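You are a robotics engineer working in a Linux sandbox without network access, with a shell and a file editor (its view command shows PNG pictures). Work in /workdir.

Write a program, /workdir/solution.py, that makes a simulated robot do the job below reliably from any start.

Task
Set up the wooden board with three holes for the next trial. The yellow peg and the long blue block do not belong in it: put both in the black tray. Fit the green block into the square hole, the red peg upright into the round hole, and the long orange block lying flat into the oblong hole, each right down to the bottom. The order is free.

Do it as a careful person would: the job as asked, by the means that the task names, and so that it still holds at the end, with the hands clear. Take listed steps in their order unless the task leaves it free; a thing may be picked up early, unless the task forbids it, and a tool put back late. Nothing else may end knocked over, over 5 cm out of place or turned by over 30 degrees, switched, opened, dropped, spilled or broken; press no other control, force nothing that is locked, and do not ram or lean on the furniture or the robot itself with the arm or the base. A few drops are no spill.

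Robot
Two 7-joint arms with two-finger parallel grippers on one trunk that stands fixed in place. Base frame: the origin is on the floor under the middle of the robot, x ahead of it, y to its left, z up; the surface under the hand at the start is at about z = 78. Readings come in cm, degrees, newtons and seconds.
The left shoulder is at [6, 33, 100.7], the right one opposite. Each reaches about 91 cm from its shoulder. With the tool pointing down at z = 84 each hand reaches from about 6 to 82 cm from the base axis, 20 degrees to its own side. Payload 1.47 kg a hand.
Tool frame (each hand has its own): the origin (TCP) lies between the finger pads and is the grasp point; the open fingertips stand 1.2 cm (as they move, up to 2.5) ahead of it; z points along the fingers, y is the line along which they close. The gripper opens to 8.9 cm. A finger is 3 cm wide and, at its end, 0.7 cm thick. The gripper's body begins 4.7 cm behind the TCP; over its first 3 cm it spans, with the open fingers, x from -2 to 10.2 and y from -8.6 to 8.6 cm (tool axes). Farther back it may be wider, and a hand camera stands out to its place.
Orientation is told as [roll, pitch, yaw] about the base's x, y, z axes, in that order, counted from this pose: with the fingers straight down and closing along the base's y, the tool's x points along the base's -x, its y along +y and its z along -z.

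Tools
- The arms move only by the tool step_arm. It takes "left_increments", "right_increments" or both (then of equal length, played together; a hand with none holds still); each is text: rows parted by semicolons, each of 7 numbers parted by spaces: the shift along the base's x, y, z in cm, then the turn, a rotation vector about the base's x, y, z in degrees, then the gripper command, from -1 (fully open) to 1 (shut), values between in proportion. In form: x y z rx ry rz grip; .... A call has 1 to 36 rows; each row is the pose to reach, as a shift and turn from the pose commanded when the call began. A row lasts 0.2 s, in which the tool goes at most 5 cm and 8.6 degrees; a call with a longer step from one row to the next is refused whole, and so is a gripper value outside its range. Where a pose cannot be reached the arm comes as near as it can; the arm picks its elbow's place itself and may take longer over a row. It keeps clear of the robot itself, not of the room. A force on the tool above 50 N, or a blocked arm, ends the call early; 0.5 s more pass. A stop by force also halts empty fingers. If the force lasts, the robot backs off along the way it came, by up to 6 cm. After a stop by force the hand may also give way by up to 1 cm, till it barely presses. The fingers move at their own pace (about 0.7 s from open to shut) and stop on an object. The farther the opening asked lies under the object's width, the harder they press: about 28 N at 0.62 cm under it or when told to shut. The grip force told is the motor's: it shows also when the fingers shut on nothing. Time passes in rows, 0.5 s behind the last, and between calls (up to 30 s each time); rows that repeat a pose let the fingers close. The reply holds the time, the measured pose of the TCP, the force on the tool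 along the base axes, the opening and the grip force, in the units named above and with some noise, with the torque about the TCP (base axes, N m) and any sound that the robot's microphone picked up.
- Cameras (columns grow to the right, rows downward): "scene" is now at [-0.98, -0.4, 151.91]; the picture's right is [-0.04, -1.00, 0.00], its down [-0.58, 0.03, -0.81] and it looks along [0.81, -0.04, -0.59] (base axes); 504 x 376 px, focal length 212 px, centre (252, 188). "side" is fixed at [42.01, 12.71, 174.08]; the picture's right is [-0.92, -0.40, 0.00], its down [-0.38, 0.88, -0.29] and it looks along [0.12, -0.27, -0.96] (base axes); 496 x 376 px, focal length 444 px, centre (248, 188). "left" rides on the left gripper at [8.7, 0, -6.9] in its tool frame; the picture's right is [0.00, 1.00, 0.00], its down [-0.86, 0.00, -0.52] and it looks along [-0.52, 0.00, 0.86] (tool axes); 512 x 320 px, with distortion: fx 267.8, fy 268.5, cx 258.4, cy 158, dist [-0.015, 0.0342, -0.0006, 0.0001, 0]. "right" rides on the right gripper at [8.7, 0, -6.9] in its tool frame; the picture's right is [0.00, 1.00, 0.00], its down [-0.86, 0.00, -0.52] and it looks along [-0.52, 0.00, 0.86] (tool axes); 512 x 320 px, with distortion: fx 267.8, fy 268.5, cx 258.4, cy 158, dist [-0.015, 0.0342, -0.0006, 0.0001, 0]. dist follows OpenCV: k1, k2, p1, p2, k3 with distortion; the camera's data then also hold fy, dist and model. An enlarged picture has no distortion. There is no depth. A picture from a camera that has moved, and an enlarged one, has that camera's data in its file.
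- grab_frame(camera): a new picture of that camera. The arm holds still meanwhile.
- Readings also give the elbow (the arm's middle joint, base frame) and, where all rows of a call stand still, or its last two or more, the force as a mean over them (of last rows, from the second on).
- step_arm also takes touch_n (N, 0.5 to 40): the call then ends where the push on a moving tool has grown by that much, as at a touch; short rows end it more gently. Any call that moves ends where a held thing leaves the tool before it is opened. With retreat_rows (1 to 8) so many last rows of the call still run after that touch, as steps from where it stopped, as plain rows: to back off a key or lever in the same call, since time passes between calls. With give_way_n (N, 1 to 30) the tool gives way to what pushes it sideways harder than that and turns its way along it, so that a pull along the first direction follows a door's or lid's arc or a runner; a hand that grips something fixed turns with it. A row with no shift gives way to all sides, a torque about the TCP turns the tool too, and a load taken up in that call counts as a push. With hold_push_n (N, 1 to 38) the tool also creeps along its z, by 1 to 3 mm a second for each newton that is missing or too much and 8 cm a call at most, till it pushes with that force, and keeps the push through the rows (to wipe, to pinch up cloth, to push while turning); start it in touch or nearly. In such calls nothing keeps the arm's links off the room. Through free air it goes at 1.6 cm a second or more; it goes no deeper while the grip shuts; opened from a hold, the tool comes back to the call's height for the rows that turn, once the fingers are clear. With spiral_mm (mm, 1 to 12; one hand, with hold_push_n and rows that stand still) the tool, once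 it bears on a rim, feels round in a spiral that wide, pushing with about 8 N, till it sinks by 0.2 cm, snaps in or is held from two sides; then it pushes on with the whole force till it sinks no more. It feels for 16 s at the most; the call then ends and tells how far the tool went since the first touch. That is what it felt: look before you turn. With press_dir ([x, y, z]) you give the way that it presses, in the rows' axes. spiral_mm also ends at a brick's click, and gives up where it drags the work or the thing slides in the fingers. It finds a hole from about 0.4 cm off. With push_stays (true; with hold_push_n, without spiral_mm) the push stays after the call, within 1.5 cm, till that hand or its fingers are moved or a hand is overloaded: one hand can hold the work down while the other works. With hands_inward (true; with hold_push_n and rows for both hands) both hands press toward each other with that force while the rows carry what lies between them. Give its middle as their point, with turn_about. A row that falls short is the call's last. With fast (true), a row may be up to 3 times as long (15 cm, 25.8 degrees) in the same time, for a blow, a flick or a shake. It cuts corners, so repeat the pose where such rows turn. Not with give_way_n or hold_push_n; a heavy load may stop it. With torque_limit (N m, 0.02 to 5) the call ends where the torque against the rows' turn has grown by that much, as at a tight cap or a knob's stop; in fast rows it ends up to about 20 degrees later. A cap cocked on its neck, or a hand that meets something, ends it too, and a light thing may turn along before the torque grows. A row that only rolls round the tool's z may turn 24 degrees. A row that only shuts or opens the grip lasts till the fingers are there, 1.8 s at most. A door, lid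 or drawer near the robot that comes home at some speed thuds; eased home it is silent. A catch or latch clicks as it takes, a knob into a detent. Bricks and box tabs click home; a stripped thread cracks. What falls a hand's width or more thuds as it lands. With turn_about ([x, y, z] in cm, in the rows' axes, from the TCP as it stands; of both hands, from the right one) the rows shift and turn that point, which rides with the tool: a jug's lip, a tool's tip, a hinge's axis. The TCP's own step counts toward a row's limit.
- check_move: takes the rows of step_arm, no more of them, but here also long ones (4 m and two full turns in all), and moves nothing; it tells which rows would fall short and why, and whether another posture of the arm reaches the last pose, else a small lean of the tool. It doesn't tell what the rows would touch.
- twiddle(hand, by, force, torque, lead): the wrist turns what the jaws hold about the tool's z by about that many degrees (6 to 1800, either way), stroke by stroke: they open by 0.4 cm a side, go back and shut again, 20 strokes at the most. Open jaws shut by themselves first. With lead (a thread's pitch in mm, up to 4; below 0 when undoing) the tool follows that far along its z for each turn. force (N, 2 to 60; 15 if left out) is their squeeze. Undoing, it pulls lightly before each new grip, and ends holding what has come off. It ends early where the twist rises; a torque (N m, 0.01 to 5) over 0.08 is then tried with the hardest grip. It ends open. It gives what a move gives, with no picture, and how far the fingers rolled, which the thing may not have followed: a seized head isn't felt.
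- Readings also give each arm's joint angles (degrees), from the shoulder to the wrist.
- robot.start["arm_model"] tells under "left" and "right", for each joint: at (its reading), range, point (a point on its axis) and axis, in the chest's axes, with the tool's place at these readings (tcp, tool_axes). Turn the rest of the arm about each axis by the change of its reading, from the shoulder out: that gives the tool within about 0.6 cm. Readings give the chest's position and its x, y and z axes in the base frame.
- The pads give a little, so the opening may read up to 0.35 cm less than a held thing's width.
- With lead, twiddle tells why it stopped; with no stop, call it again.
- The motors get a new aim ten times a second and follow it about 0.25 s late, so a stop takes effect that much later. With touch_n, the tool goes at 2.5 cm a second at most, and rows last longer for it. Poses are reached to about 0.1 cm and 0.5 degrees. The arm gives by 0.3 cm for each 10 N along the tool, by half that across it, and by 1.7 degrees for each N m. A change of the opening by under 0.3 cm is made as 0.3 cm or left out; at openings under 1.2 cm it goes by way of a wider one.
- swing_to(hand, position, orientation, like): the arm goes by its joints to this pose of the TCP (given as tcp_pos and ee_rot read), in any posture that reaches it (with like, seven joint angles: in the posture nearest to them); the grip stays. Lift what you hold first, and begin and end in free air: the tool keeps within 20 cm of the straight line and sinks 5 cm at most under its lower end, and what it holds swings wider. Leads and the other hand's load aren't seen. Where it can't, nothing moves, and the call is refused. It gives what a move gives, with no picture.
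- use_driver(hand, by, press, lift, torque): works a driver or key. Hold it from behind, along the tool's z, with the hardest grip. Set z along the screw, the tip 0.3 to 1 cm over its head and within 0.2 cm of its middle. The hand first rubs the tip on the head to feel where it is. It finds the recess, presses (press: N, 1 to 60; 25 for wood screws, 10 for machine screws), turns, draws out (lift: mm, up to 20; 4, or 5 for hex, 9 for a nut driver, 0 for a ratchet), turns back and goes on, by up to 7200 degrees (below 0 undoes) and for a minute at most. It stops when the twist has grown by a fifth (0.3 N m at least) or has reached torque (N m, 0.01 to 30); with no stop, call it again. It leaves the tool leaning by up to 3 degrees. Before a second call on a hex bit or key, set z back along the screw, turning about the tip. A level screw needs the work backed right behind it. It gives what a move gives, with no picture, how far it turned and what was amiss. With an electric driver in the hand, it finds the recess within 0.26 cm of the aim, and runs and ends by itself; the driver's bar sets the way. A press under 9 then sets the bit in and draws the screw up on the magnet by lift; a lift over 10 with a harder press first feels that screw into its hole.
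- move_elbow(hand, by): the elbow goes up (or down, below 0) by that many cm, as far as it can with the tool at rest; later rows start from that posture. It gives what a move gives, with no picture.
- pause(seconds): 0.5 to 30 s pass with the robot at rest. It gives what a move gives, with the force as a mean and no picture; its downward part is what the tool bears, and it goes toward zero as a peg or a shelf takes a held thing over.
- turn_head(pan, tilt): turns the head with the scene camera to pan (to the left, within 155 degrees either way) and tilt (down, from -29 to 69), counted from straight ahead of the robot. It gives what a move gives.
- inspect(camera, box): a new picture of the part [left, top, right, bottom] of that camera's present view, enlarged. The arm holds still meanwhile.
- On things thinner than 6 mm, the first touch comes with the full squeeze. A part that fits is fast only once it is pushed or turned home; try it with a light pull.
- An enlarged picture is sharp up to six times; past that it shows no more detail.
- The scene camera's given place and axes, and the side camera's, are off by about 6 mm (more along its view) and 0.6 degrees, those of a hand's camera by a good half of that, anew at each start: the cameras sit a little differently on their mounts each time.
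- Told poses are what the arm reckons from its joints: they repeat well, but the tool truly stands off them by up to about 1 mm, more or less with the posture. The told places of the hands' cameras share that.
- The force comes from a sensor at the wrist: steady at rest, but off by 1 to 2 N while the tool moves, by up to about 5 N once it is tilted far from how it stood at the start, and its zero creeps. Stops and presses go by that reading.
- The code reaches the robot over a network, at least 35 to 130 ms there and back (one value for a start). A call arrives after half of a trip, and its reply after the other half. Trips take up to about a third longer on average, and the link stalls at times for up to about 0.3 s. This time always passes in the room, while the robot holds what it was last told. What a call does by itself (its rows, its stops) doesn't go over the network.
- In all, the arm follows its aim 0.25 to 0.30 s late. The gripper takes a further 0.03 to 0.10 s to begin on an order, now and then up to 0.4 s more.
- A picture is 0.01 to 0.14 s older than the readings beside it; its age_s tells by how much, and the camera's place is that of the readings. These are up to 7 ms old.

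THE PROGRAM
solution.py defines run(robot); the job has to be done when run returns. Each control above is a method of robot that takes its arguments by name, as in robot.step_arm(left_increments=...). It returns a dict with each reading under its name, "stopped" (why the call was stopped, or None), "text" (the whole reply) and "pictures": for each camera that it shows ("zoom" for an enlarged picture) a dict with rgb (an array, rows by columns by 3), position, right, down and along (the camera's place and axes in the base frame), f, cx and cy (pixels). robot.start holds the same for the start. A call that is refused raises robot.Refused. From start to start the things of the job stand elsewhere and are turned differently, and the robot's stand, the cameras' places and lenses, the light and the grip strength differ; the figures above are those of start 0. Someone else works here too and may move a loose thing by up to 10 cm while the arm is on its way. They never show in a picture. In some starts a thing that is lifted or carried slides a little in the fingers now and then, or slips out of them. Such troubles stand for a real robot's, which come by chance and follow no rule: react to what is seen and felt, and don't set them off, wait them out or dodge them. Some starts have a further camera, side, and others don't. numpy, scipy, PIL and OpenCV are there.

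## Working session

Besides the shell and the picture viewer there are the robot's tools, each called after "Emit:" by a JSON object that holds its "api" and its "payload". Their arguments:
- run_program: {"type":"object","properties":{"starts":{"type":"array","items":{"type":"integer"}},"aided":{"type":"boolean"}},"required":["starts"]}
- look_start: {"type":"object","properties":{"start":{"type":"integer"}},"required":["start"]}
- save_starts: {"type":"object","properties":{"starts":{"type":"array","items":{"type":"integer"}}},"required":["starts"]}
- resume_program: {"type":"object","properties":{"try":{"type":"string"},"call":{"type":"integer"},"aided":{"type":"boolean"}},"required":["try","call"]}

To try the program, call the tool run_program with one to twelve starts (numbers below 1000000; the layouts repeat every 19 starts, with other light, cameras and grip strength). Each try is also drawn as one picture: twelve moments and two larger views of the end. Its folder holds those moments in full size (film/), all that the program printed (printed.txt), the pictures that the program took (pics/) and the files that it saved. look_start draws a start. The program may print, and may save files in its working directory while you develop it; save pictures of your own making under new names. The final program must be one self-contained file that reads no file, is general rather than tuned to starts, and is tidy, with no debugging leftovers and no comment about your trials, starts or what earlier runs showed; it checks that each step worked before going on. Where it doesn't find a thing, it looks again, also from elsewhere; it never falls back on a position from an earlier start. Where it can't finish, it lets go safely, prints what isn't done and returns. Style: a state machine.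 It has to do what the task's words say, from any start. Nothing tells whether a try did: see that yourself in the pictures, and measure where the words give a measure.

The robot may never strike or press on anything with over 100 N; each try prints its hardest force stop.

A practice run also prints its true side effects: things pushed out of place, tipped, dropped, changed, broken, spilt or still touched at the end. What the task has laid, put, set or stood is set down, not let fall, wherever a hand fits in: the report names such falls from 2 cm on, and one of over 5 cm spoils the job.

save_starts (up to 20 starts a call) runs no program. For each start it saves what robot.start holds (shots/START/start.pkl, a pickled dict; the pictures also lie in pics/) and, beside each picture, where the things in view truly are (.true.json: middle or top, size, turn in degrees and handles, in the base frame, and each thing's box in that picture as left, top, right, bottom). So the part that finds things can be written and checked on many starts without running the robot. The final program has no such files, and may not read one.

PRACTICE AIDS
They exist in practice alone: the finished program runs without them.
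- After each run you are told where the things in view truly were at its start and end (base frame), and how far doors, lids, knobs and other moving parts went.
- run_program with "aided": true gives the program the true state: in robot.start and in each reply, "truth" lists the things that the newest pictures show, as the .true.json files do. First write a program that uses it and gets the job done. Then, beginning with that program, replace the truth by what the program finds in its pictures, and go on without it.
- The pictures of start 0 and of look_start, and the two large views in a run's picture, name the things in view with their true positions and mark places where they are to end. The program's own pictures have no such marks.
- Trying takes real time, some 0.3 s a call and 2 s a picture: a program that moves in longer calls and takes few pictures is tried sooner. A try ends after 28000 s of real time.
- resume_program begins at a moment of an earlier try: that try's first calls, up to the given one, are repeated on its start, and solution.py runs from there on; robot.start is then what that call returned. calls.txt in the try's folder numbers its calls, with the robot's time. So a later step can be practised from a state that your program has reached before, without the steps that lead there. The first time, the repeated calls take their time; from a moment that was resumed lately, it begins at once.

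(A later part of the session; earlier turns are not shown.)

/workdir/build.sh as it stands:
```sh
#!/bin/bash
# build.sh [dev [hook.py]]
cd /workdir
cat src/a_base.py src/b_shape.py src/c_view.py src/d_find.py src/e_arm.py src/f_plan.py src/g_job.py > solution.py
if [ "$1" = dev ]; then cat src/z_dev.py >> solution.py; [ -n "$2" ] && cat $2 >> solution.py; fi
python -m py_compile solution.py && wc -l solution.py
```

View /workdir/m.png

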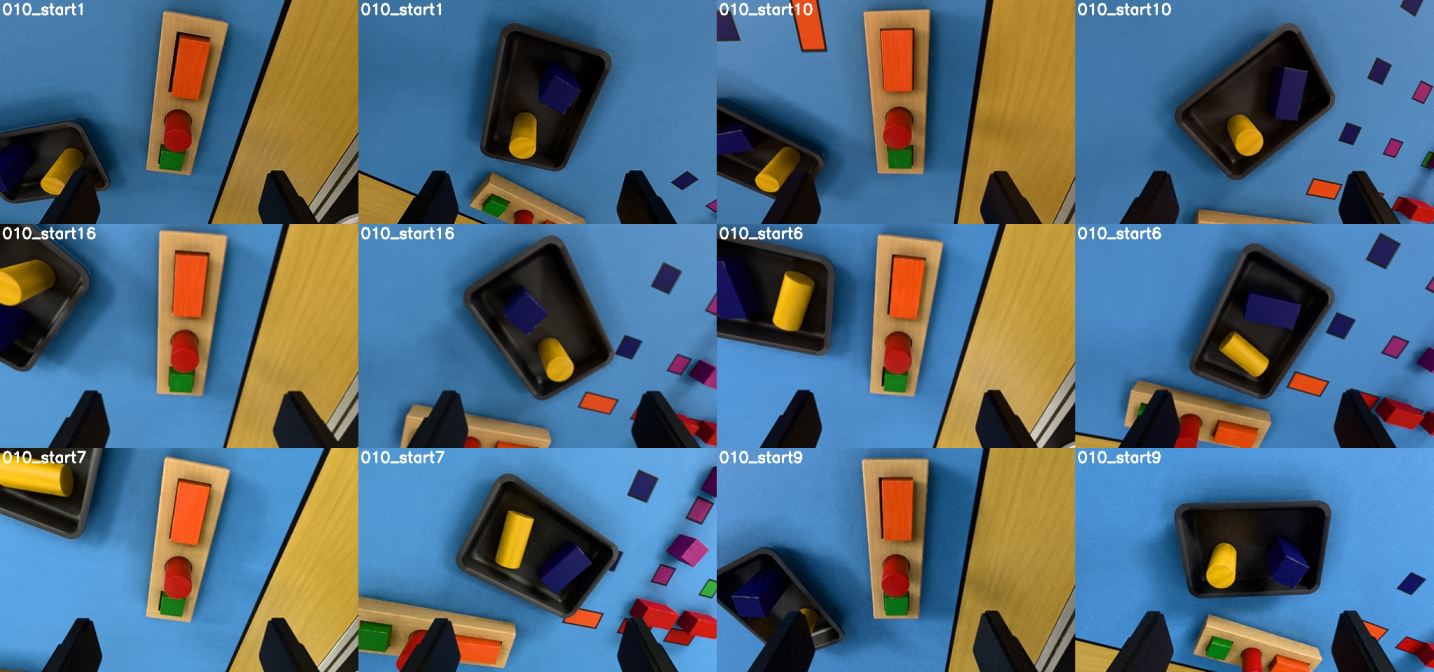

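```bash
cd /workdir && grep -B12 -A8 "give_way failed" runs/010_start16/log.txt runs/010_start6/log.txt -h | cut -c1-200; grep -n "" runs/010_start16/calls.txt | sed -n 150,162p | cut -c1-200
```

```text
    find board 0.86 [50.08  0.92 79.46] yaw -179.8 zz 1.00 | err [0.08 0.02 0.16] dyaw 0.2 tilt 0
    find orange 0.89 [50.15 -4.35 80.46] yaw 0.2 zz 0.00 | err [ 0.05 -0.05  0.16] dyaw 0.2 tilt 0
    find green None
    find red None
    done ['blue', 'orange', 'yellow']
[233s #147 p37] locate green right 
    find green 0.88 [ 71.49 -43.93  79.66] yaw 27.6 zz 1.00 | err [ 0.09 -0.03  0.16] dyaw 0.6 tilt 0
    done ['blue', 'orange', 'yellow']
[242s #152 p39] grasp green right 
    plan_grasp 4.87 board pitch 0 twist 37 stretch 59.1 grip [0.   0.   2.19] W3
    track 0.92 shift [-0.05 -0.02  0.  ] [ 71.44 -43.94  79.66] yaw -152.8 zz 1.00 | err [ 0.04 -0.04  0.16] dyaw 0.2 tilt 0
    stop#159 stopped in row 15 (right hand): the force on the t [71.46, -43.97, 83.39] [-0.7, -0.3, 1.3]
    give_way failed
[255s #161 p40] locate green right 
    find green 0.89 [ 71.46 -43.93  79.66] yaw 27.5 zz 1.00 | err [ 0.06 -0.03  0.16] dyaw 0.5 tilt 0
    done ['blue', 'orange', 'yellow']
[261s #167 p42] grasp green right 
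    plan_grasp 5.10 board pitch 0 twist -53 stretch 59.1 grip [0.   0.   2.19] W3
    track 0.93 shift [-0.    0.01  0.  ] [ 71.45 -43.92  79.66] yaw 117.3 zz 1.00 | err [ 0.05 -0.02  0.16] dyaw 0.3 tilt 0
[271s #175 p43] carry green right board
HOOK topple green
--
    plan_grasp 1.42 board pitch 8 twist -5 stretch 59.9 grip [-0.19  0.    2.78] W3
    track 0.69 shift [ 0.05 -0.01  0.  ] [75.6  20.16 81.09] yaw 171.0 zz 1.00 | err [0.1  0.06 0.09] dyaw 18.0 tilt 0
[410s #260 p66] carry red left board
HOOK topple red
    EXC Slip 
[416s #264 p66] lost red left 
[419s #267 p66] locate red left 
    find red 0.76 [70.27 19.91 79.59] yaw 73.2 zz 0.00 | err [0.07 0.11 0.09] dyaw 0.2 tilt 90
    done ['blue', 'green', 'orange', 'yellow']
[427s #273 p68] grasp red left 
    plan_grasp 18.55 table pitch 0 twist 85 stretch 58.2 grip [ 0.   -0.    1.39] W6
    track 0.93 shift [0.04 0.06 0.  ] [70.3  19.96 79.59] yaw 118.1 zz 0.00 | err [0.1  0.16 0.09] dyaw -44.9 tilt 90
    give_way failed
[445s #284 p69] locate red left 
    find red 0.83 [59.87 20.5  79.59] yaw 101.9 zz 0.00 | err [0.07 0.1  0.09] dyaw -0.1 tilt 90
    done ['blue', 'green', 'orange', 'yellow']
[451s #290 p71] locate red left 
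    find red 0.85 [59.89 20.52 79.59] yaw 101.7 zz 0.00 | err [0.09 0.12 0.09] dyaw -0.3 tilt 90
    done ['blue', 'green', 'orange', 'yellow']
[459s #296 p73] grasp red left 
    plan_grasp 11.53 table pitch 48 twist 26 stretch 32.2 grip [ 0.   -0.    2.89] W3
150:150 237.8 s check_move
151:151 241.8 s step_arm
152:152 241.8 s inspect
153:153 242.9 s check_move
154:154 246.7 s step_arm
155:155 246.7 s check_move
156:156 246.8 s inspect
157:157 248.4 s step_arm
158:158 249.4 s step_arm
159:159 252.9 s step_arm
160:160 254.2 s step_arm
161:161 255.4 s step_arm
162:162 255.4 s check_move
```

```bash
cd /workdir && ./build.sh && wc -l solution.py && sed -n 1,420p solution.py
```

```text
1533 solution.py
1533 solution.py
"""Sets up the fitting board: yellow peg and blue block go to the black tray;
green block, red peg and orange block go into their holes.

Lengths are in cm, angles in degrees, poses are 4x4 matrices in the base frame.
Things are found by fitting their solid shapes to colours and edges, first in
the head camera and then, close up, in a hand camera that is calibrated on the
board. `Job` is the state machine that does the work.
"""
import collections
import copy
import functools
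import itertools

import cv2
import numpy as np
from scipy.ndimage import map_coordinates
from scipy.spatial.transform import Rotation

UP = np.array([0.0, 0.0, 1.0])
TABLE_Z = 78.0
WORK_AREA = ((26.0, 98.0), (-68.0, 58.0))

BOARD_SIZE = (6.4, 20.0, 2.6)
HOLE_DEPTH = 1.8
# For each piece, its hole: place along the board, and size across and along it.
HOLES = {"orange": (5.3, 3.4, 6.4), "green": (-6.8, 3.4, 3.4), "red": (-1.5, 3.4, 3.4)}
TRAY_SIZE = (16.8, 11.8, 3.2)
TRAY_INSIDE = (14.6, 9.6)
TRAY_FLOOR = 0.4
PIECE_WIDTH = 3.0


# ------------------------------------------------------------------ geometry

def wrap(angle):
    return (angle + 180.0) % 360.0 - 180.0


def norm(vector, axis=-1):
    return np.linalg.norm(vector, axis=axis)


def unit(vector):
    vector = np.asarray(vector, float)
    return vector / np.maximum(norm(vector), 1e-9)[..., None]


def turn(vector):
    """Rotation matrix of a rotation vector (or of many)."""
    return Rotation.from_rotvec(vector, degrees=True).as_matrix()


def turn_vector(rotation):
    return Rotation.from_matrix(rotation).as_rotvec(degrees=True)


def yawed(angle):
    return turn(np.multiply.outer(angle, UP))


def heading(angle):
    return yawed(angle)[..., 0]


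def bearing(vector):
    return np.degrees(np.arctan2(vector[..., 1], vector[..., 0]))


def angle_between(a, b):
    return np.degrees(np.arccos(np.clip(np.sum(unit(a) * unit(b), -1), -1.0, 1.0)))


def pose(position, rotation=np.eye(3)):
    """One pose, or a stack of them."""
    position = np.asarray(position, float)
    out = np.zeros(np.broadcast_shapes(position.shape[:-1], rotation.shape[:-2]) + (4, 4))
    out[..., :3, :3], out[..., :3, 3], out[..., 3, 3] = rotation, position, 1.0
    return out


def place_of(frame):
    return frame[..., :3, 3]


def axes_of(frame):
    return frame[..., :3, :3]


def inverse(frame):
    return pose(-axes_of(frame).T @ place_of(frame), axes_of(frame).T)


def carried(frame, points):
    """Points given in a frame (or in each of many), in that frame's parent."""
    return np.asarray(points) @ np.swapaxes(axes_of(frame), -1, -2) + place_of(frame)[..., None, :]


def within(frame, points):
    """Points given in a frame's parent, in that frame."""
    return (points - place_of(frame)) @ axes_of(frame)


def shifted(frame, shift):
    return pose(place_of(frame) + shift, axes_of(frame))


def nudged(frame, step, axes=np.eye(3)):
    """The frame shifted by step[:3] and turned about its origin by step[3:], along given axes."""
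    step = np.asarray(step, float)
    return pose(place_of(frame) + step[..., :3] @ axes.T, turn(step[..., 3:] @ axes.T) @ axes_of(frame))


def grid(*ticks):
    return np.stack(np.meshgrid(*ticks, indexing="ij"), -1).reshape(-1, len(ticks)).astype(float)


def steps(reach, step):
    count = int(round(reach / step))
    return np.arange(-count, count + 1) * step


def ramp(value, low, high):
    return np.clip((value - low) / (high - low), 0.0, 1.0)


# -------------------------------------------------------------------- shapes

# Lowest and highest hue, least saturation, least brightness.
COLOURS = {
    "red": (-14.0, 9.5, 0.45, 0.14),
    "orange": (9.0, 23.5, 0.45, 0.22),
    "yellow": (35.0, 57.0, 0.68, 0.22),
    "green": (82.0, 162.0, 0.28, 0.09),
    "blue": (225.0, 261.0, 0.25, 0.03),
    "wood": (24.0, 50.0, 0.22, 0.25),
    "mat": (195.0, 223.0, 0.2, 0.12),
}
# The same for a glossy side that mirrors the mat, the wood or a lamp.
TINGES = {
    "red": (-48.0, 24.0, 0.45, 0.14),
    "orange": (-10.0, 24.0, 0.45, 0.22),
    "yellow": (36.0, 57.0, 0.58, 0.22),
    "green": (75.0, 182.0, 0.28, 0.09),
    "blue": (225.0, 290.0, 0.25, 0.03),
}


def rectangle(across, along, y=0.0):
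    return np.array([[1, -1], [1, 1], [-1, 1], [-1, -1]]) * [across / 2, along / 2] + [0.0, y]


def circle(diameter, y=0.0):
    return heading(np.arange(24) * 15.0)[:, :2] * diameter / 2 + [0.0, y]


def rounded(across, along, radius):
    corners = rectangle(across - 2 * radius, along - 2 * radius)
    return np.vstack([corner + radius * heading(90.0 * (k - 1) + np.arange(4) * 30.0)[:, :2]
                      for k, corner in enumerate(corners)])


class Shape:
    """A solid as samples of its edges and of its coloured skin, about its middle."""

    def __init__(self, colour, size, is_round=False, chamfer=0.09):
        self.colour, self.size, self.is_round, self.chamfer = colour, np.array(size, float), is_round, chamfer
        self.spacing = max(0.4, self.size.max() / 30)
        self.edges, self.skin = np.zeros((0, 15)), np.zeros((0, 6))

    def add_edge(self, start, end, normals, smooth=False, rim=False):
        """Rows: point, direction, both faces' normals, length, only-an-outline, rim of a hole."""
        count = max(1, int(norm(end - start) / self.spacing))
        points = start + np.outer((np.arange(count) + 0.5) / count, end - start)
        rest = [*unit(end - start), *normals[0], *normals[1], norm(end - start) / count, smooth, rim]
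        self.edges = np.vstack([self.edges, np.hstack([points, np.tile(rest, (count, 1))])])

    def add_prism(self, top, foot=None):
        """The edges of a convex body with these outlines on top and underneath."""
        top = np.insert(top, 2, self.size[2] / 2, axis=1)
        foot = np.insert(top[:, :2] if foot is None else foot, 2, -self.size[2] / 2, axis=1)
        walls = unit(np.cross(np.roll(top, -1, 0) - top, top - foot))
        for k in range(len(top)):
            self.add_edge(top[k - 1], top[k], (UP, walls[k - 1]))
            self.add_edge(foot[k - 1], foot[k], (-UP, walls[k - 1]))
            self.add_edge(foot[k], top[k], (walls[k - 1], walls[k]), smooth=len(top) > 4)

    def add_hole(self, outline):
        rim = np.insert(outline, 2, self.size[2] / 2, axis=1)
        for k in range(len(rim)):
            inward = unit(np.cross(UP, rim[k] - rim[k - 1]))
            self.add_edge(rim[k - 1], rim[k], (UP, inward), rim=True)

    def add_skin(self, points, normals):
        self.skin = np.vstack([self.skin, np.hstack([points, np.broadcast_to(normals, points.shape)])])

    def corners(self):
        """Points whose hull is the solid."""
        outline = circle(self.size[0]) if self.is_round else rectangle(*self.size[:2])
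        return np.vstack([np.insert(outline, 2, z * self.size[2] / 2, axis=1) for z in (-1, 1)])

    def half_extents(self, rotation):
        """Half the size of the box round the turned solid (or round each of many)."""
        return abs(self.corners() @ np.swapaxes(rotation, -1, -2)).max(-2)

    def part(self, edges, skin=slice(None)):
        part = copy.copy(self)
        part.edges, part.skin = self.edges[edges], self.skin[skin]
        return part

    def above(self, frame, height):
        """The part of the shape that, at this pose, lies above a height."""
        return self.part(*(carried(frame, rows[:, :3])[:, 2] > height for rows in (self.edges, self.skin)))


def make_piece(colour, length, is_round=False):
    """A block or peg; its length lies along its own z."""
    shape = Shape(colour, (PIECE_WIDTH, PIECE_WIDTH, length), is_round)
    shape.add_prism(circle(PIECE_WIDTH) if is_round else rectangle(PIECE_WIDTH, PIECE_WIDTH))
    across, along = np.array([-0.9, 0.0, 0.9]), np.arange(0.6 - length / 2, length / 2 - 0.5, 0.8)
    for side in (-1, 1):
        shape.add_skin(grid(across, across, [side * length / 2]), side * UP)
    for angle in np.arange(0, 360, 30 if is_round else 90):
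        wall = grid([PIECE_WIDTH / 2], [0.0] if is_round else across, along)
        shape.add_skin(wall @ yawed(angle).T, heading(angle))
    return shape


def make_board():
    shape = Shape("wood", BOARD_SIZE, chamfer=0.13)
    shape.add_prism(rectangle(*BOARD_SIZE[:2]))
    for name, (y, across, along) in HOLES.items():
        shape.add_hole(circle(across, y) if name == "red" else rectangle(across, along, y))
    shape.add_skin(grid([-2.45, 2.45], steps(9.0, 1.5), [BOARD_SIZE[2] / 2]), UP)
    return shape


def make_tray():
    shape = Shape("black", TRAY_SIZE)
    shape.add_prism(rounded(*TRAY_SIZE[:2], 1.4), rounded(*np.add(TRAY_INSIDE, 0.4), 1.0))
    shape.add_skin(grid(steps(6.9, 2.3), steps(4.6, 2.3), [TRAY_SIZE[2] / 2]), UP)
    return shape


PIECES = {
    "yellow": make_piece("yellow", 6.0, is_round=True),
    "blue": make_piece("blue", 6.0),
    "orange": make_piece("orange", 6.0),
    "green": make_piece("green", 3.0),
    "red": make_piece("red", 6.0, is_round=True),
}
SHAPES = {**PIECES, "board": make_board(), "tray": make_tray()}
HOLDERS = ("board", "tray")
HOLDER = {name: "board" if name in HOLES else "tray" for name in PIECES}
LYING = turn([90.0, 0.0, 0.0])


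def fingertip(opening):
    """How far the fingertips stand ahead of the TCP at this opening."""
    return np.interp(opening, [0.0, 1.8, 3.1, 4.0, 4.9, 6.7, 8.9], [2.42, 2.51, 2.49, 2.41, 2.32, 1.95, 1.2])


def finger_boxes(opening):
    """Both fingers as boxes (x, y and z ranges) in the tool frame, from the tips back."""
    tip, gap = fingertip(opening), opening / 2
    parts = ((0.75, 0.0, 2.0), (1.35, 2.0, 4.2), (3.8, 4.2, 7.5))
    return [((-1.55, 1.55), (side * gap, side * (gap + thick)), (tip - back, tip - front))
            for side in (-1, 1) for thick, front, back in parts]


# ------------------------------------------------------------------ pictures

EDGE_BINS = 12


class View:
    """An undistorted picture with its camera; from a hand, also with the tool's pose."""

    def __init__(self, picture, tool=None, opening=0.0, mount=np.zeros(6)):
        rgb = np.asarray(picture["rgb"], np.float32) / 255
        self.light = cv2.GaussianBlur(rgb ** 2.2, (0, 0), 0.7)
        rgb = cv2.GaussianBlur(rgb, (0, 0), 0.8)
        self.lab, self.hsv = cv2.cvtColor(rgb, cv2.COLOR_RGB2Lab), cv2.cvtColor(rgb, cv2.COLOR_RGB2HSV)
        self.height, self.width = rgb.shape[:2]
        self.focal, self.centre = picture["f"], np.array([picture["cx"], picture["cy"]]) - 0.5
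        axes = np.array([picture["right"], picture["down"], picture["along"]]).T
        self.told = pose(picture["position"], Rotation.from_matrix(axes).as_matrix())
        self.tool, self.opening, self.cache = tool, opening, {}
        self.set_mount(mount)

    def set_mount(self, mount):
        """Corrects the camera's told pose by a shift and a turn in its own axes."""
        self.camera = nudged(self.told, mount, axes_of(self.told))

    def project(self, points):
        local = within(self.camera, points)
        return self.focal * local[..., :2] / np.maximum(local[..., 2:], 0.1) + self.centre

    def scale(self, point):
        """Pixels per cm at this point."""
        return self.focal / max(within(self.camera, point)[2], 1.0)

    def lookup(self, pixels):
        """Rows, columns and whether the pixels lie in the picture."""
        u, v = np.rint(pixels[..., 0]).astype(int), np.rint(pixels[..., 1]).astype(int)
        inside = (u > 1) & (u < self.width - 2) & (v > 1) & (v < self.height - 2)
        return np.clip(v, 0, self.height - 1), np.clip(u, 0, self.width - 1), inside

    def outline(self, points):
        """Mask of the convex body that these points span."""
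        mask = np.zeros((self.height, self.width), np.uint8)
        cv2.fillConvexPoly(mask, cv2.convexHull(np.rint(self.project(points)).astype(np.int32)), 1)
        return mask

    def colour(self, name, pure=False):
        """For each pixel, from 0 to 1, how well it has this colour or, unless `pure`, a tinge of it."""
        if (name, pure) not in self.cache:
            hue, saturation, value = cv2.split(self.hsv)
            if name == "black":
                match = ramp(-saturation * value, -0.16, -0.10) * ramp(-value, -0.72, -0.55)
            else:
                low, high, least_saturation, least_value = (COLOURS if pure else {**COLOURS, **TINGES})[name]
                match = (ramp((high - low) / 2 - abs(wrap(hue - (low + high) / 2)), -1.5, 1.5)
                         * ramp(saturation - least_saturation, -0.08, 0.08)
                         * ramp(value / least_value, 0.7, 1.3))
            self.cache[name, pure] = match.astype(np.float32)
        return self.cache[name, pure]

    def fingers(self):
        if "fingers" not in self.cache:
            mask = np.zeros((self.height, self.width), np.uint8)
            if self.tool is not None:
                for box in finger_boxes(self.opening):
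                    mask |= self.outline(carried(self.tool, grid(*box)))
                mask = widened(mask, self.focal / 45)
            self.cache["fingers"] = mask > 0
        return self.cache["fingers"]

    def hidden(self, shape, held=False):
        """Pixels where the fingers or a piece may stand in front of this shape."""
        key = ("hidden", shape.colour, held)
        if key not in self.cache:
            mask = np.zeros_like(self.fingers()) if held else self.fingers()
            if shape.colour not in PIECES:
                pieces = np.max([self.colour(name) for name in PIECES], axis=0) > 0.6
                pieces &= (self.colour("wood") < 0.5) | (self.hsv[..., 1] > 0.8)
                solid = cv2.morphologyEx(pieces.astype(np.uint8), cv2.MORPH_OPEN, np.ones((5, 5)))
                mask = mask | (widened(solid, 2) > 0)
            self.cache[key] = mask
        return self.cache[key]

    def edges(self, slack):
        """For each direction and pixel, how surely an edge runs within `slack` pixels."""
        slack = max(1, int(round(slack)))
        if slack not in self.cache:
            gx, gy = (cv2.Sobel(self.lab, cv2.CV_32F, k, 1 - k, scale=1 / 8) for k in (1, 0))
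            xx, xy, yy = (gx * gx).sum(2), (gx * gy).sum(2), (gy * gy).sum(2)
            power, across = np.hypot(xx - yy, 2 * xy), np.arctan2(2 * xy, xx - yy) / 2
            strength = power / (power + 2.0 ** 2)
            maps = []
            for k in range(EDGE_BINS):
                sharp = (strength * np.sin(across - k * np.pi / EDGE_BINS) ** 16).astype(np.float32)
                maps.append(np.max([sharp, 0.9 * widened(sharp, slack), 0.5 * widened(sharp, 2 * slack)], 0))
            self.cache[slack] = np.array(maps)
        return self.cache[slack]


def widened(mask, radius):
    size = 2 * int(round(radius)) + 1
    return cv2.dilate(mask, cv2.getStructuringElement(cv2.MORPH_ELLIPSE, (size, size)))


def edges_in_view(edges, frames, view):
    """For edge samples at these poses: pixels, outward normals, lengths in view, which are outline."""
    sight = within_each(frames, place_of(view.camera))[..., None, :] - edges[:, :3]
    first, second = (sight * edges[:, 6:9]).sum(-1) > 0, (sight * edges[:, 9:12]).sum(-1) > 0
    smooth, rim = edges[:, 13] > 0, edges[:, 14] > 0
    pixels = view.project(carried(frames, edges[:, :3]))
    along = view.project(carried(frames, edges[:, :3] + 0.01 * edges[:, 3:6])) - pixels
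    away = np.where(rim[:, None], edges[:, 9:12], edges[:, 6:9] + edges[:, 9:12])
    away = view.project(carried(frames, edges[:, :3] + 0.01 * away)) - pixels
    normals = unit(along[..., ::-1] * [1, -1])
    normals *= np.where((normals * away).sum(-1) < 0, -1, 1)[..., None]
    visible = np.where(smooth, first ^ second, first | second)
    return pixels, normals, visible * norm(along) * 100 * edges[:, 12], (first ^ second) & ~rim


def within_each(frames, point):
    return np.einsum("...ij,...i->...j", axes_of(frames), point - place_of(frames))


def average(values, weights, seen, unseen):
    """Weighted mean along the last axis, counting what is not seen as `unseen`, at half weight."""
    weights = weights * np.where(seen, 1.0, 0.5)
    return (np.where(seen, values, unseen) * weights).sum(-1) / np.maximum(weights.sum(-1), 1e-9)


def colour_score(shape, frames, view, held=False, stride=1):
    """How much of the shape's visible skin has its colour."""
    skin = shape.skin[::stride]
    sight = unit(within_each(frames, place_of(view.camera))[..., None, :] - skin[:, :3])
    facing = np.maximum((sight * skin[:, 3:]).sum(-1), 0.0)
    v, u, inside = view.lookup(view.project(carried(frames, skin[:, :3])))
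    seen = inside & ~view.hidden(shape, held)[v, u]
    tinged, pure = (average(view.colour(shape.colour, pure)[v, u], facing, seen, 0.5) for pure in (False, True))
    return tinged * (0.85 * ramp(pure, 0.0, 0.3) + 0.15 * pure)


def edge_score(shape, frames, view, slack, held=False, stride=1):
    """How much of the shape's edges is there, less what of its colour lies outside of it."""
    scale = view.scale(place_of(frames).reshape(-1, 3).mean(0))
    pixels, normals, lengths, outline = edges_in_view(shape.edges[::stride], frames, view)
    hidden = view.hidden(shape, held)
    v, u, inside = view.lookup(pixels)
    direction = np.rint((bearing(normals) + 90) / 180 * EDGE_BINS).astype(int) % EDGE_BINS
    weights = lengths * np.where(outline | (shape.edges[::stride, 14] > 0), 1.0, 0.4)
    found = average(view.edges(slack * scale)[direction, v, u], weights, inside & ~hidden[v, u], 0.3)
    if shape.colour == "wood":
        return found
    v, u, inside = view.lookup(pixels + normals * (slack + 0.3) * scale)
    beside = (view.colour(shape.colour)[v, u] + view.colour(shape.colour, pure=True)[v, u]) / 2
```

```bash
cd /workdir && sed -n 420,820p solution.py
```

```text
    beside = (view.colour(shape.colour)[v, u] + view.colour(shape.colour, pure=True)[v, u]) / 2
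    spill = average(beside, lengths * outline, inside & ~hidden[v, u], 0.1)
    return found * (1 - 0.7 * spill)


def score(shape, frames, views, slack, held=False, stride=1):
    """From 0 to 1, how well the shape at each of these poses explains the views."""
    scores = np.ones(len(frames))
    for start, view in itertools.product(range(0, len(frames), 2000), views):
        part = frames[start:start + 2000]
        scores[start:start + 2000] *= (colour_score(shape, part, view, held, stride) ** 2
                                       * edge_score(shape, part, view, slack, held, stride))
    return scores ** (1 / len(views))


def best_of(shape, frames, views, slack, count=1, apart=1.5, held=False):
    """The best few poses that lie apart, as (score, pose), thinned out on a part of the samples."""
    if len(frames) > 5000:
        match = np.concatenate([np.min([colour_score(shape, part, view, held, 3) for view in views], 0)
                                for part in np.array_split(frames, len(frames) // 5000)])
        frames = frames[match >= min(0.75, 0.85 * match.max())]
    if len(frames) > 5000:
        frames = frames[np.argsort(-score(shape, frames, views, slack, held, 7))[:5000]]
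    scores, found = score(shape, frames, views, slack, held), []
    while len(found) < count and len(frames):
        best = scores.argmax()
        found.append((scores[best], frames[best]))
        others = norm(place_of(frames) - place_of(frames[best])) > apart
        frames, scores = frames[others], scores[others]
    return found


def profiles(image, pixels, normals, offsets, breadth):
    """The image's channels along each normal, averaged over a few pixels to both sides."""
    line = pixels[:, None] + normals[:, None] * offsets[:, None]
    side = (normals[:, ::-1] * [1, -1] * breadth[:, None])[:, None]
    spots = np.moveaxis((line + np.multiply.outer(np.linspace(-1, 1, 5), side))[..., ::-1], -1, 0)
    return np.stack([map_coordinates(plane, spots, order=1, mode="nearest").mean(0)
                     for plane in np.moveaxis(np.atleast_3d(image), -1, 0)], -1)


def outline_points(shape, frame, view, outline):
    """The edge samples, drawn in where a chamfer takes the corner off the outline."""
    edges = shape.edges
    out = unit(np.cross(within(frame, place_of(view.camera)) - edges[:, :3], edges[:, 3:6]))
    out *= np.sign((out * (edges[:, 6:9] + edges[:, 9:12])).sum(1))[:, None]
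    share = np.minimum((out * edges[:, 6:9]).sum(1), (out * edges[:, 9:12]).sum(1))
    return edges[:, :3] - out * (shape.chamfer * share * outline * (edges[:, 13] == 0))[:, None]


def match_edges(shape, frame, view, reach, held=False):
    """Looks across each visible edge for the edge in the picture, up to `reach` cm off.

    Gives the samples' points, the pixels found, the normals and the weights."""
    pixels, normals, lengths, outline = edges_in_view(shape.edges, frame, view)
    points, scale = outline_points(shape, frame, view, outline), view.scale(place_of(frame))
    reach = max(2.0, reach * scale)
    offsets = steps(reach + 3.0, 0.5)
    v, u, inside = view.lookup(pixels[:, None] + normals[:, None] * offsets[:, None])
    blocked = ~inside | view.hidden(shape, held)[v, u]
    use = (lengths > 0) & ~blocked[:, abs(offsets) <= 1].any(1)
    points, pixels, normals, blocked, outline = (a[use] for a in (points, pixels, normals, blocked, outline))
    rim = shape.edges[use, 14:] > 0
    breadth = np.clip(lengths[use] * 0.45, 1.0, 6.0)
    lab, light, match = (profiles(image, pixels, normals, offsets, breadth)
                         for image in (view.lab, view.light, view.colour(shape.colour)))

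    change = (lab[:, 7:-3] - lab[:, 3:-7]) / 2
    strength = np.where(rim, np.maximum(-change[..., 0], 0.0), norm(change))
    inner, outer = match[:, :-10, 0], match[:, 10:, 0]
    likely = np.where(outline[:, None], (0.2 + inner) * (1.2 - outer), 0.2 + inner * np.maximum(outer, rim))
    merit = np.sqrt(strength) * likely * np.exp(-0.7 * (offsets[5:-5] / reach) ** 2) * ~blocked[:, 5:-5]
    merit = merit[:, 1:-1] * (strength[:, 1:-1] > strength[:, :-2]) * (strength[:, 1:-1] >= strength[:, 2:])
    rows, best = np.arange(len(points)), merit.argmax(1) + 1

    window = best[:, None] + 5 + np.arange(-4, 5)
    rise = light[rows[:, None], window + 1] - light[rows[:, None], window - 1]
    share = np.maximum((rise * rise.sum(1, keepdims=True)).sum(-1), 0.0) ** 1.5 + 1e-12
    offset = (share * offsets[window]).sum(1) / share.sum(1)
    clear = strength[rows, best] ** 2
    weights = (merit.max(1) > 0) * clear / (clear + np.where(outline, 2.0, 1.2) ** 2)
    return points, pixels + normals * offset[:, None], normals, weights


def least_squares(misfit, values, spread, weights, cutoff):
    """A few robust Gauss-Newton steps; `spread` is how far each value is expected from zero."""
    values, free = values.copy(), np.flatnonzero(spread)
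    for _ in range(3):
        errors = misfit(values)
        slopes = np.array([(misfit(values + 1e-3 * np.eye(len(values))[k]) - errors) / 1e-3 for k in free])
        trust = weights / (1 + (errors / cutoff) ** 2) ** 2 / 0.1 ** 2
        prior = 1 / spread[free] ** 2
        values[free] -= np.linalg.solve((slopes * trust) @ slopes.T + np.diag(prior),
                                        slopes @ (trust * errors) + prior * values[free])
    return values


def edge_errors(matches, frame, view):
    """How far, in cm, the matched edges lie from the shape's at this pose."""
    points, pixels, normals, _ = matches
    return ((view.project(carried(frame, points)) - pixels) * normals).sum(1) / view.scale(place_of(frame))


def refine(shape, frame, views, spread, axes=np.eye(3), held=False):
    """The pose near `frame` that fits the edges best, free by `spread` along and about `axes`."""
    step = np.zeros(6)
    for reach in (0.5, 0.3, 0.2, 0.15):
        matches = [match_edges(shape, nudged(frame, step, axes), view, reach, held) for view in views]

        def misfit(values):
            moved = nudged(frame, values, axes)
            return np.concatenate([edge_errors(m, moved, view) for m, view in zip(matches, views)])

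        step = least_squares(misfit, step, np.array(spread, float), np.concatenate([m[3] for m in matches]), reach / 2)
    return nudged(frame, step, axes)


def agreement(shape, frame, views, held=False):
    """From 0 to 1, which part of the edges in view lies right on an edge of the picture."""
    parts = []
    for view in views:
        matches = match_edges(shape, frame, view, 0.15, held)
        slack = max(0.03 if held else 0.07, 0.9 / view.scale(place_of(frame)))
        parts.append(matches[3] * np.exp(-0.5 * (edge_errors(matches, frame, view) / slack) ** 2))
    parts = np.concatenate(parts)
    return parts.sum() / max(len(parts), 6)


def is_confirmed(shape, frame, views):
    """Whether the board's or tray's edges are where this pose has them, lengthwise and crosswise."""
    if shape.colour == "black" and agreement(shape, frame, views) > 0.5:
        return True
    lengthwise = abs(shape.edges[:, 3 + shape.size.argmax()]) > 0.7
    return all(agreement(shape.part(edges), frame, views) > 0.3 for edges in (lengthwise, ~lengthwise))


def calibrate(views, boards, table_z):
    """From views of the board from several sides: the camera's mount error, the board, the misfit."""
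    shape = SHAPES["board"]
    middle = pose([*np.mean([place_of(b)[:2] for b in boards], 0), table_z + BOARD_SIZE[2] / 2], axes_of(boards[0]))
    spread = np.array([0.3, 0.3, 0.3, 0.4, 0.4, 0.4, 3.0, 3.0, 1.0, 0.0, 0.0, 5.0])
    values = np.zeros(12)
    for reach in (0.3, 0.3, 0.2, 0.15):
        matches = [match_edges(shape, board, view, reach) for board, view in zip(boards, views)]

        def misfit(values):
            for view in views:
                view.set_mount(values[:6])
            return np.concatenate([edge_errors(m, nudged(middle, values[6:]), view) for m, view in zip(matches, views)])

        weights = np.concatenate([m[3] for m in matches])
        values = least_squares(misfit, values, spread, weights, 10.0 if not values.any() else reach / 2)
        errors = misfit(values)
        boards = [nudged(middle, values[6:])] * len(views)
    return values[:6], boards[0], np.average(np.minimum(abs(errors), 0.15), weights=weights)


# ------------------------------------------------------------ finding things

LEAST_SCORE, CLEAR_SCORE = 0.35, 0.55


def stances(shape):
    """The ways in which a shape can rest on something level, as stacks of rotations."""
    if shape.colour not in PIECES:
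        return [yawed(np.arange(0, 360 if shape.colour == "wood" else 180, 3.75))]
    standing = yawed(np.zeros(1) if shape.is_round else np.arange(0, 90, 7.5))
    return [standing] + [yawed(np.arange(0, 180, 7.5)) @ LYING] * int(shape.size[2] > PIECE_WIDTH)


def coloured_at(shape, points, views):
    """Which points lie in some view, and look like the shape in every view that shows them."""
    fits, shown = np.ones(len(points), bool), np.zeros(len(points), bool)
    for view in views:
        v, u, inside = view.lookup(view.project(points))
        seen = inside & ~view.fingers()[v, u]
        scale = view.scale(np.append(place_of(view.camera)[:2], TABLE_Z))
        match = widened(view.colour(shape.colour), scale * (0.1 if shape.colour in PIECES else 1.7))
        fits &= ~seen | (match[v, u] > 0.5)
        shown |= seen
    return fits & shown


def fit_level(shape, frame, views):
    """The score and the pose of a shape that is shifted and turned on its level to fit best."""
    is_upright_peg = shape.is_round and abs(frame[2, 2]) > 0.95
    frame = refine(shape, frame, views, (0.5, 0.5, 0.0, 0.0, 0.0, 0.0 if is_upright_peg else 5.0))
    return score(shape, frame[None], views, 0.1 if shape.colour in PIECES else 0.25)[0], frame


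def fit_free(shape, frame, views):
    """The score and the pose of a piece that is also lifted and tilted to fit best."""
    spread = (0.5, 0.5, 0.5, 6.0, 6.0, 0.0 if shape.is_round else 6.0)
    frame = refine(shape, frame, views, spread, axes_of(frame))
    return score(shape, frame[None], views, 0.1)[0], frame


def track(shape, frame, views, reach, swing):
    """The score and the pose of a shape that has at most shifted by `reach` and turned by `swing`."""
    moves = grid(steps(reach, 0.4), steps(reach, 0.4), [0.0], [0.0], [0.0], steps(swing, 3.0))
    return fit_level(shape, best_of(shape, nudged(frame, moves), views, 0.25)[0][1], views)


def around(point, reach):
    return tuple((middle - reach, middle + reach) for middle in point[:2])


def best_first(found):
    return sorted(found, key=lambda item: -item[0])


def find_held(shape, view, expected):
    """The score and the pose, in the tool frame, of a piece that may have slid between the pads."""
    unmoved = view.tool @ expected
    starts, found = [(unmoved, 0.5), (unmoved, 5.0)], []
    for pitch in steps(40.0, 8.0):
        moves = grid(steps(1.2, 0.3), [0.0], np.arange(-1.2, 2.5, 0.3), [0.0], [pitch], [0.0])
        starts.append((best_of(shape, view.tool @ nudged(expected, moves), [view], 0.15, held=True)[0][1], 5.0))
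    for frame, swing in starts:
        frame = refine(shape, frame, [view], (0.5, 0.1, 0.5, 0.3, swing, 0.7), axes_of(view.tool), held=True)
        quality = score(shape, frame[None], [view], 0.1, held=True)[0]
        change = inverse(unmoved) @ frame
        doubt = norm(turn_vector(axes_of(change))) / 200 + norm(place_of(change)) / 25
        found.append((quality + 0.3 * agreement(shape, frame, [view], held=True) - doubt, quality, frame))
    _, quality, frame = best_first(found)[0]
    return quality, inverse(view.tool) @ frame


def box_distance(local, half):
    return (abs(local) - half).max(-1)


def clutter(points, views, own=None):
    """From 0 to 1, how surely something stands at each point: no view shows the bare table behind it."""
    filled, shown = np.ones(points.shape[:-1]), np.zeros(points.shape[:-1], bool)
    for view in views:
        v, u, inside = view.lookup(view.project(points))
        seen = inside & ~view.fingers()[v, u]
        if own is not None:
            seen &= widened(view.outline(own), 3)[v, u] == 0
        bare = np.maximum(view.colour("mat"), 0.8 * view.colour("wood"))
        filled = np.where(seen, np.minimum(filled, 1 - bare[v, u]), filled)
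        shown |= seen
    return np.where(shown, filled, 0.1)


class Scene:
    """What is known of the things on the table."""

    def __init__(self):
        self.table_z = TABLE_Z
        self.known = {}
        self.unsure = set()
        self.leads = {name: [] for name in SHAPES}
        self.overview = []

    def note(self, name, frame, sure=True):
        """Records a thing's pose; the pieces in a holder go along with it."""
        if name in HOLDERS and name in self.known and name not in self.unsure:
            for piece in [p for p in PIECES if p in self.known and self.is_over(name, self.known[p])]:
                self.note(piece, frame @ inverse(self.known[name]) @ self.known[piece], piece not in self.unsure)
        self.known[name], self.leads[name] = frame, [place_of(frame)]
        (self.unsure.discard if sure else self.unsure.add)(name)

    def is_over(self, holder, frame):
        return box_distance(within(self.known[holder], place_of(frame))[:2], SHAPES[holder].size[:2] / 2) < 0

    def seat(self, name):
        """The pose of a piece that is right down in its hole."""
        rotation = LYING if name == "orange" else np.eye(3)
        height = BOARD_SIZE[2] / 2 - HOLE_DEPTH + SHAPES[name].half_extents(rotation)[2]
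        return self.known["board"] @ pose([0.0, HOLES[name][0], height], rotation)

    def is_set_like_seat(self, name, rotation, slack):
        board, shape = axes_of(self.known["board"]), SHAPES[name]
        wanted = shape.half_extents(board.T @ axes_of(self.seat(name)))
        return abs(shape.half_extents(board.T @ rotation) - wanted).max(-1) < slack

    def is_in_place(self, name, frame):
        if name in HOLES:
            off = place_of(frame) - place_of(self.seat(name))
            return norm(off[:2]) < 0.6 and off[2] < 0.35 and self.is_set_like_seat(name, axes_of(frame), 0.3)
        local = within(self.known["tray"], carried(frame, SHAPES[name].corners()))
        lowest = local[:, 2].min() + TRAY_SIZE[2] / 2
        return lowest < TRAY_FLOOR + 0.6 and box_distance(local[:, :2], np.array(TRAY_SIZE[:2]) / 2).max() < 0

    def in_sight(self, shape, frame):
        """The shape without the part of it that is sunk in the board."""
        if shape.colour in PIECES and "board" in self.known and self.is_over("board", frame):
            return shape.above(frame, self.table_z + BOARD_SIZE[2] + 0.1)
        return shape

    def supports(self, spots):
        """The heights on which a piece may rest, each with the spots to which it applies."""
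        levels, on_table = [], np.ones(len(spots), bool)
        spots = np.insert(spots, 2, self.table_z, axis=1)
        if "board" in self.known:
            local = within(self.known["board"], spots)[:, :2]
            outside = box_distance(local, np.array(BOARD_SIZE[:2]) / 2)
            in_hole = [box_distance(local - [0, y], np.divide(size, 2)) < 0 for y, *size in HOLES.values()]
            levels += [(BOARD_SIZE[2], outside < 0), (BOARD_SIZE[2] - HOLE_DEPTH, np.any(in_hole, 0))]
            on_table &= outside > -1
        if "tray" in self.known:
            in_tray = box_distance(within(self.known["tray"], spots)[:, :2], np.array(TRAY_INSIDE) / 2) < 0
            levels.append((TRAY_FLOOR, in_tray))
            on_table &= ~in_tray
        return levels + [(0.0, on_table)]

    def search(self, shape, views, area=WORK_AREA, count=1):
        """The best level poses of a shape in these views, as (score, pose), best first."""
        is_piece = shape.colour in PIECES
        step = 0.3 if is_piece else 0.5
        spots = grid(*(np.arange(low, high, step) for low, high in area))
        levels = self.supports(spots) if is_piece else [(0.0, np.ones(len(spots), bool))]
        found = []
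        for rotations, (height, where) in itertools.product(stances(shape), levels):
            middles = np.insert(spots[where], 2, self.table_z + height + shape.half_extents(rotations[0])[2], axis=1)
            middles = middles[coloured_at(shape, middles, views)]
            if len(middles):
                frames = pose(middles[:, None], rotations).reshape(-1, 4, 4)
                part = self.in_sight(shape, frames[0]) if height > TRAY_FLOOR else shape
                found += [(*hit, part) for hit in best_of(part, frames, views, 0.6 * step, count)]
        return best_first([fit_level(part, frame, views) for _, frame, part in best_first(found)[:2 * count + 1]])

    def search_tilted(self, shape, views, area):
        """The best poses of a piece that may lean on something, as (score, pose)."""
        middles = grid(*(np.arange(low, high, 0.5) for low, high in area), self.table_z + np.arange(1.5, 7.0, 0.5))
        for offset in np.vstack([np.eye(3), -np.eye(3)]):
            middles = middles[coloured_at(shape, middles + offset, views)]
        if not len(middles):
            return []
        spins = [0.0] if shape.is_round else np.arange(0, 90, 18)
        angles = grid(np.arange(0, 360, 15), np.arange(10, 91, 16), spins)
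        frames = pose(middles[::1 + len(middles) // 250, None], Rotation.from_euler("ZYZ", angles, degrees=True).as_matrix())
        rough = best_of(shape, frames.reshape(-1, 4, 4), views, 0.3, count=6, apart=0.4)
        return [fit_free(shape, fit_free(shape, frame, views)[1], views) for _, frame in rough]

    def find(self, name, views, area):
        """The pose of a thing in close views, or None."""
        shape = SHAPES[name]
        level = self.search(shape, views, area)[:1]
        found = list(level)
        if name in PIECES:
            found += [fit_free(self.in_sight(shape, frame), frame, views) for _, frame in level]
            if not found or best_first(found)[0][0] < CLEAR_SCORE:
                found += [(quality - 0.1, frame) for quality, frame in self.search_tilted(shape, views, area)]
        quality, best = best_first(found + [(0.0, None)])[0]
        if quality < LEAST_SCORE or quality < self.rival_score(shape, best, views):
            return None
        for merit, frame in level:
            near = norm(place_of(frame) - place_of(best)) < 0.3 and angle_between(frame[2, :3], best[2, :3]) < 5.0
            if near or merit > quality - 0.06:
                return frame
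        return best

    def confirm(self, holder, views):
        """Trims the pose of the board or the tray, and tells whether it is still seen there."""
        shape = SHAPES[holder]
        frame = refine(shape, self.known[holder], views, (0.15, 0.15, 0.0, 0.0, 0.0, 0.7))
        if not is_confirmed(shape, frame, views):
            return False
        self.note(holder, frame)
        return True

    def holders_near(self, point, reach):
        return [name for name in HOLDERS if name in self.known and norm(place_of(self.known[name]) - point) < reach]

    def rival_score(self, shape, frame, views):
        """How well a square block would explain what was taken for a lying peg."""
        if not shape.is_round or abs(frame[2, 2]) > 0.95:
            return 0.0
        found = self.search(make_piece(shape.colour, shape.size[2]), views, around(place_of(frame), 2.0))
        return found[0][0] if found else 0.0

    def room(self, points, without=(), doubt=None):
        """The least distance of a set of points (or of each of many) from the table and the known things.

        Things whose place is unsure are left out, or with `doubt` taken as that much larger."""
        least = points[..., 2] - self.table_z
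        for name, frame in self.known.items():
            if name in without or (doubt is None and name in PIECES and name in self.unsure):
                continue
            local = within(frame, points)
            distance = box_distance(local, SHAPES[name].size / 2)
            if name == "tray":
                hollow = box_distance(local - (TRAY_FLOOR + TRAY_SIZE[2] / 2) * UP, [*np.divide(TRAY_INSIDE, 2), TRAY_SIZE[2]])
                distance = np.maximum(distance, -hollow)
            least = np.minimum(least, distance - (doubt if doubt and name in self.unsure else 0.0))
        return least.min(-1)


# ---------------------------------------------------------------------- arms

SIDES = {"left": 1.0, "right": -1.0}
TOOL_AT_ZERO = np.diag([-1.0, 1.0, -1.0])
WIDE_OPEN, SPARE = 8.9, 1.4
FULL_STRETCH = 63.8
MOST_TWIST = 140.0
TRAVEL_Z = TABLE_Z + 14.0
```

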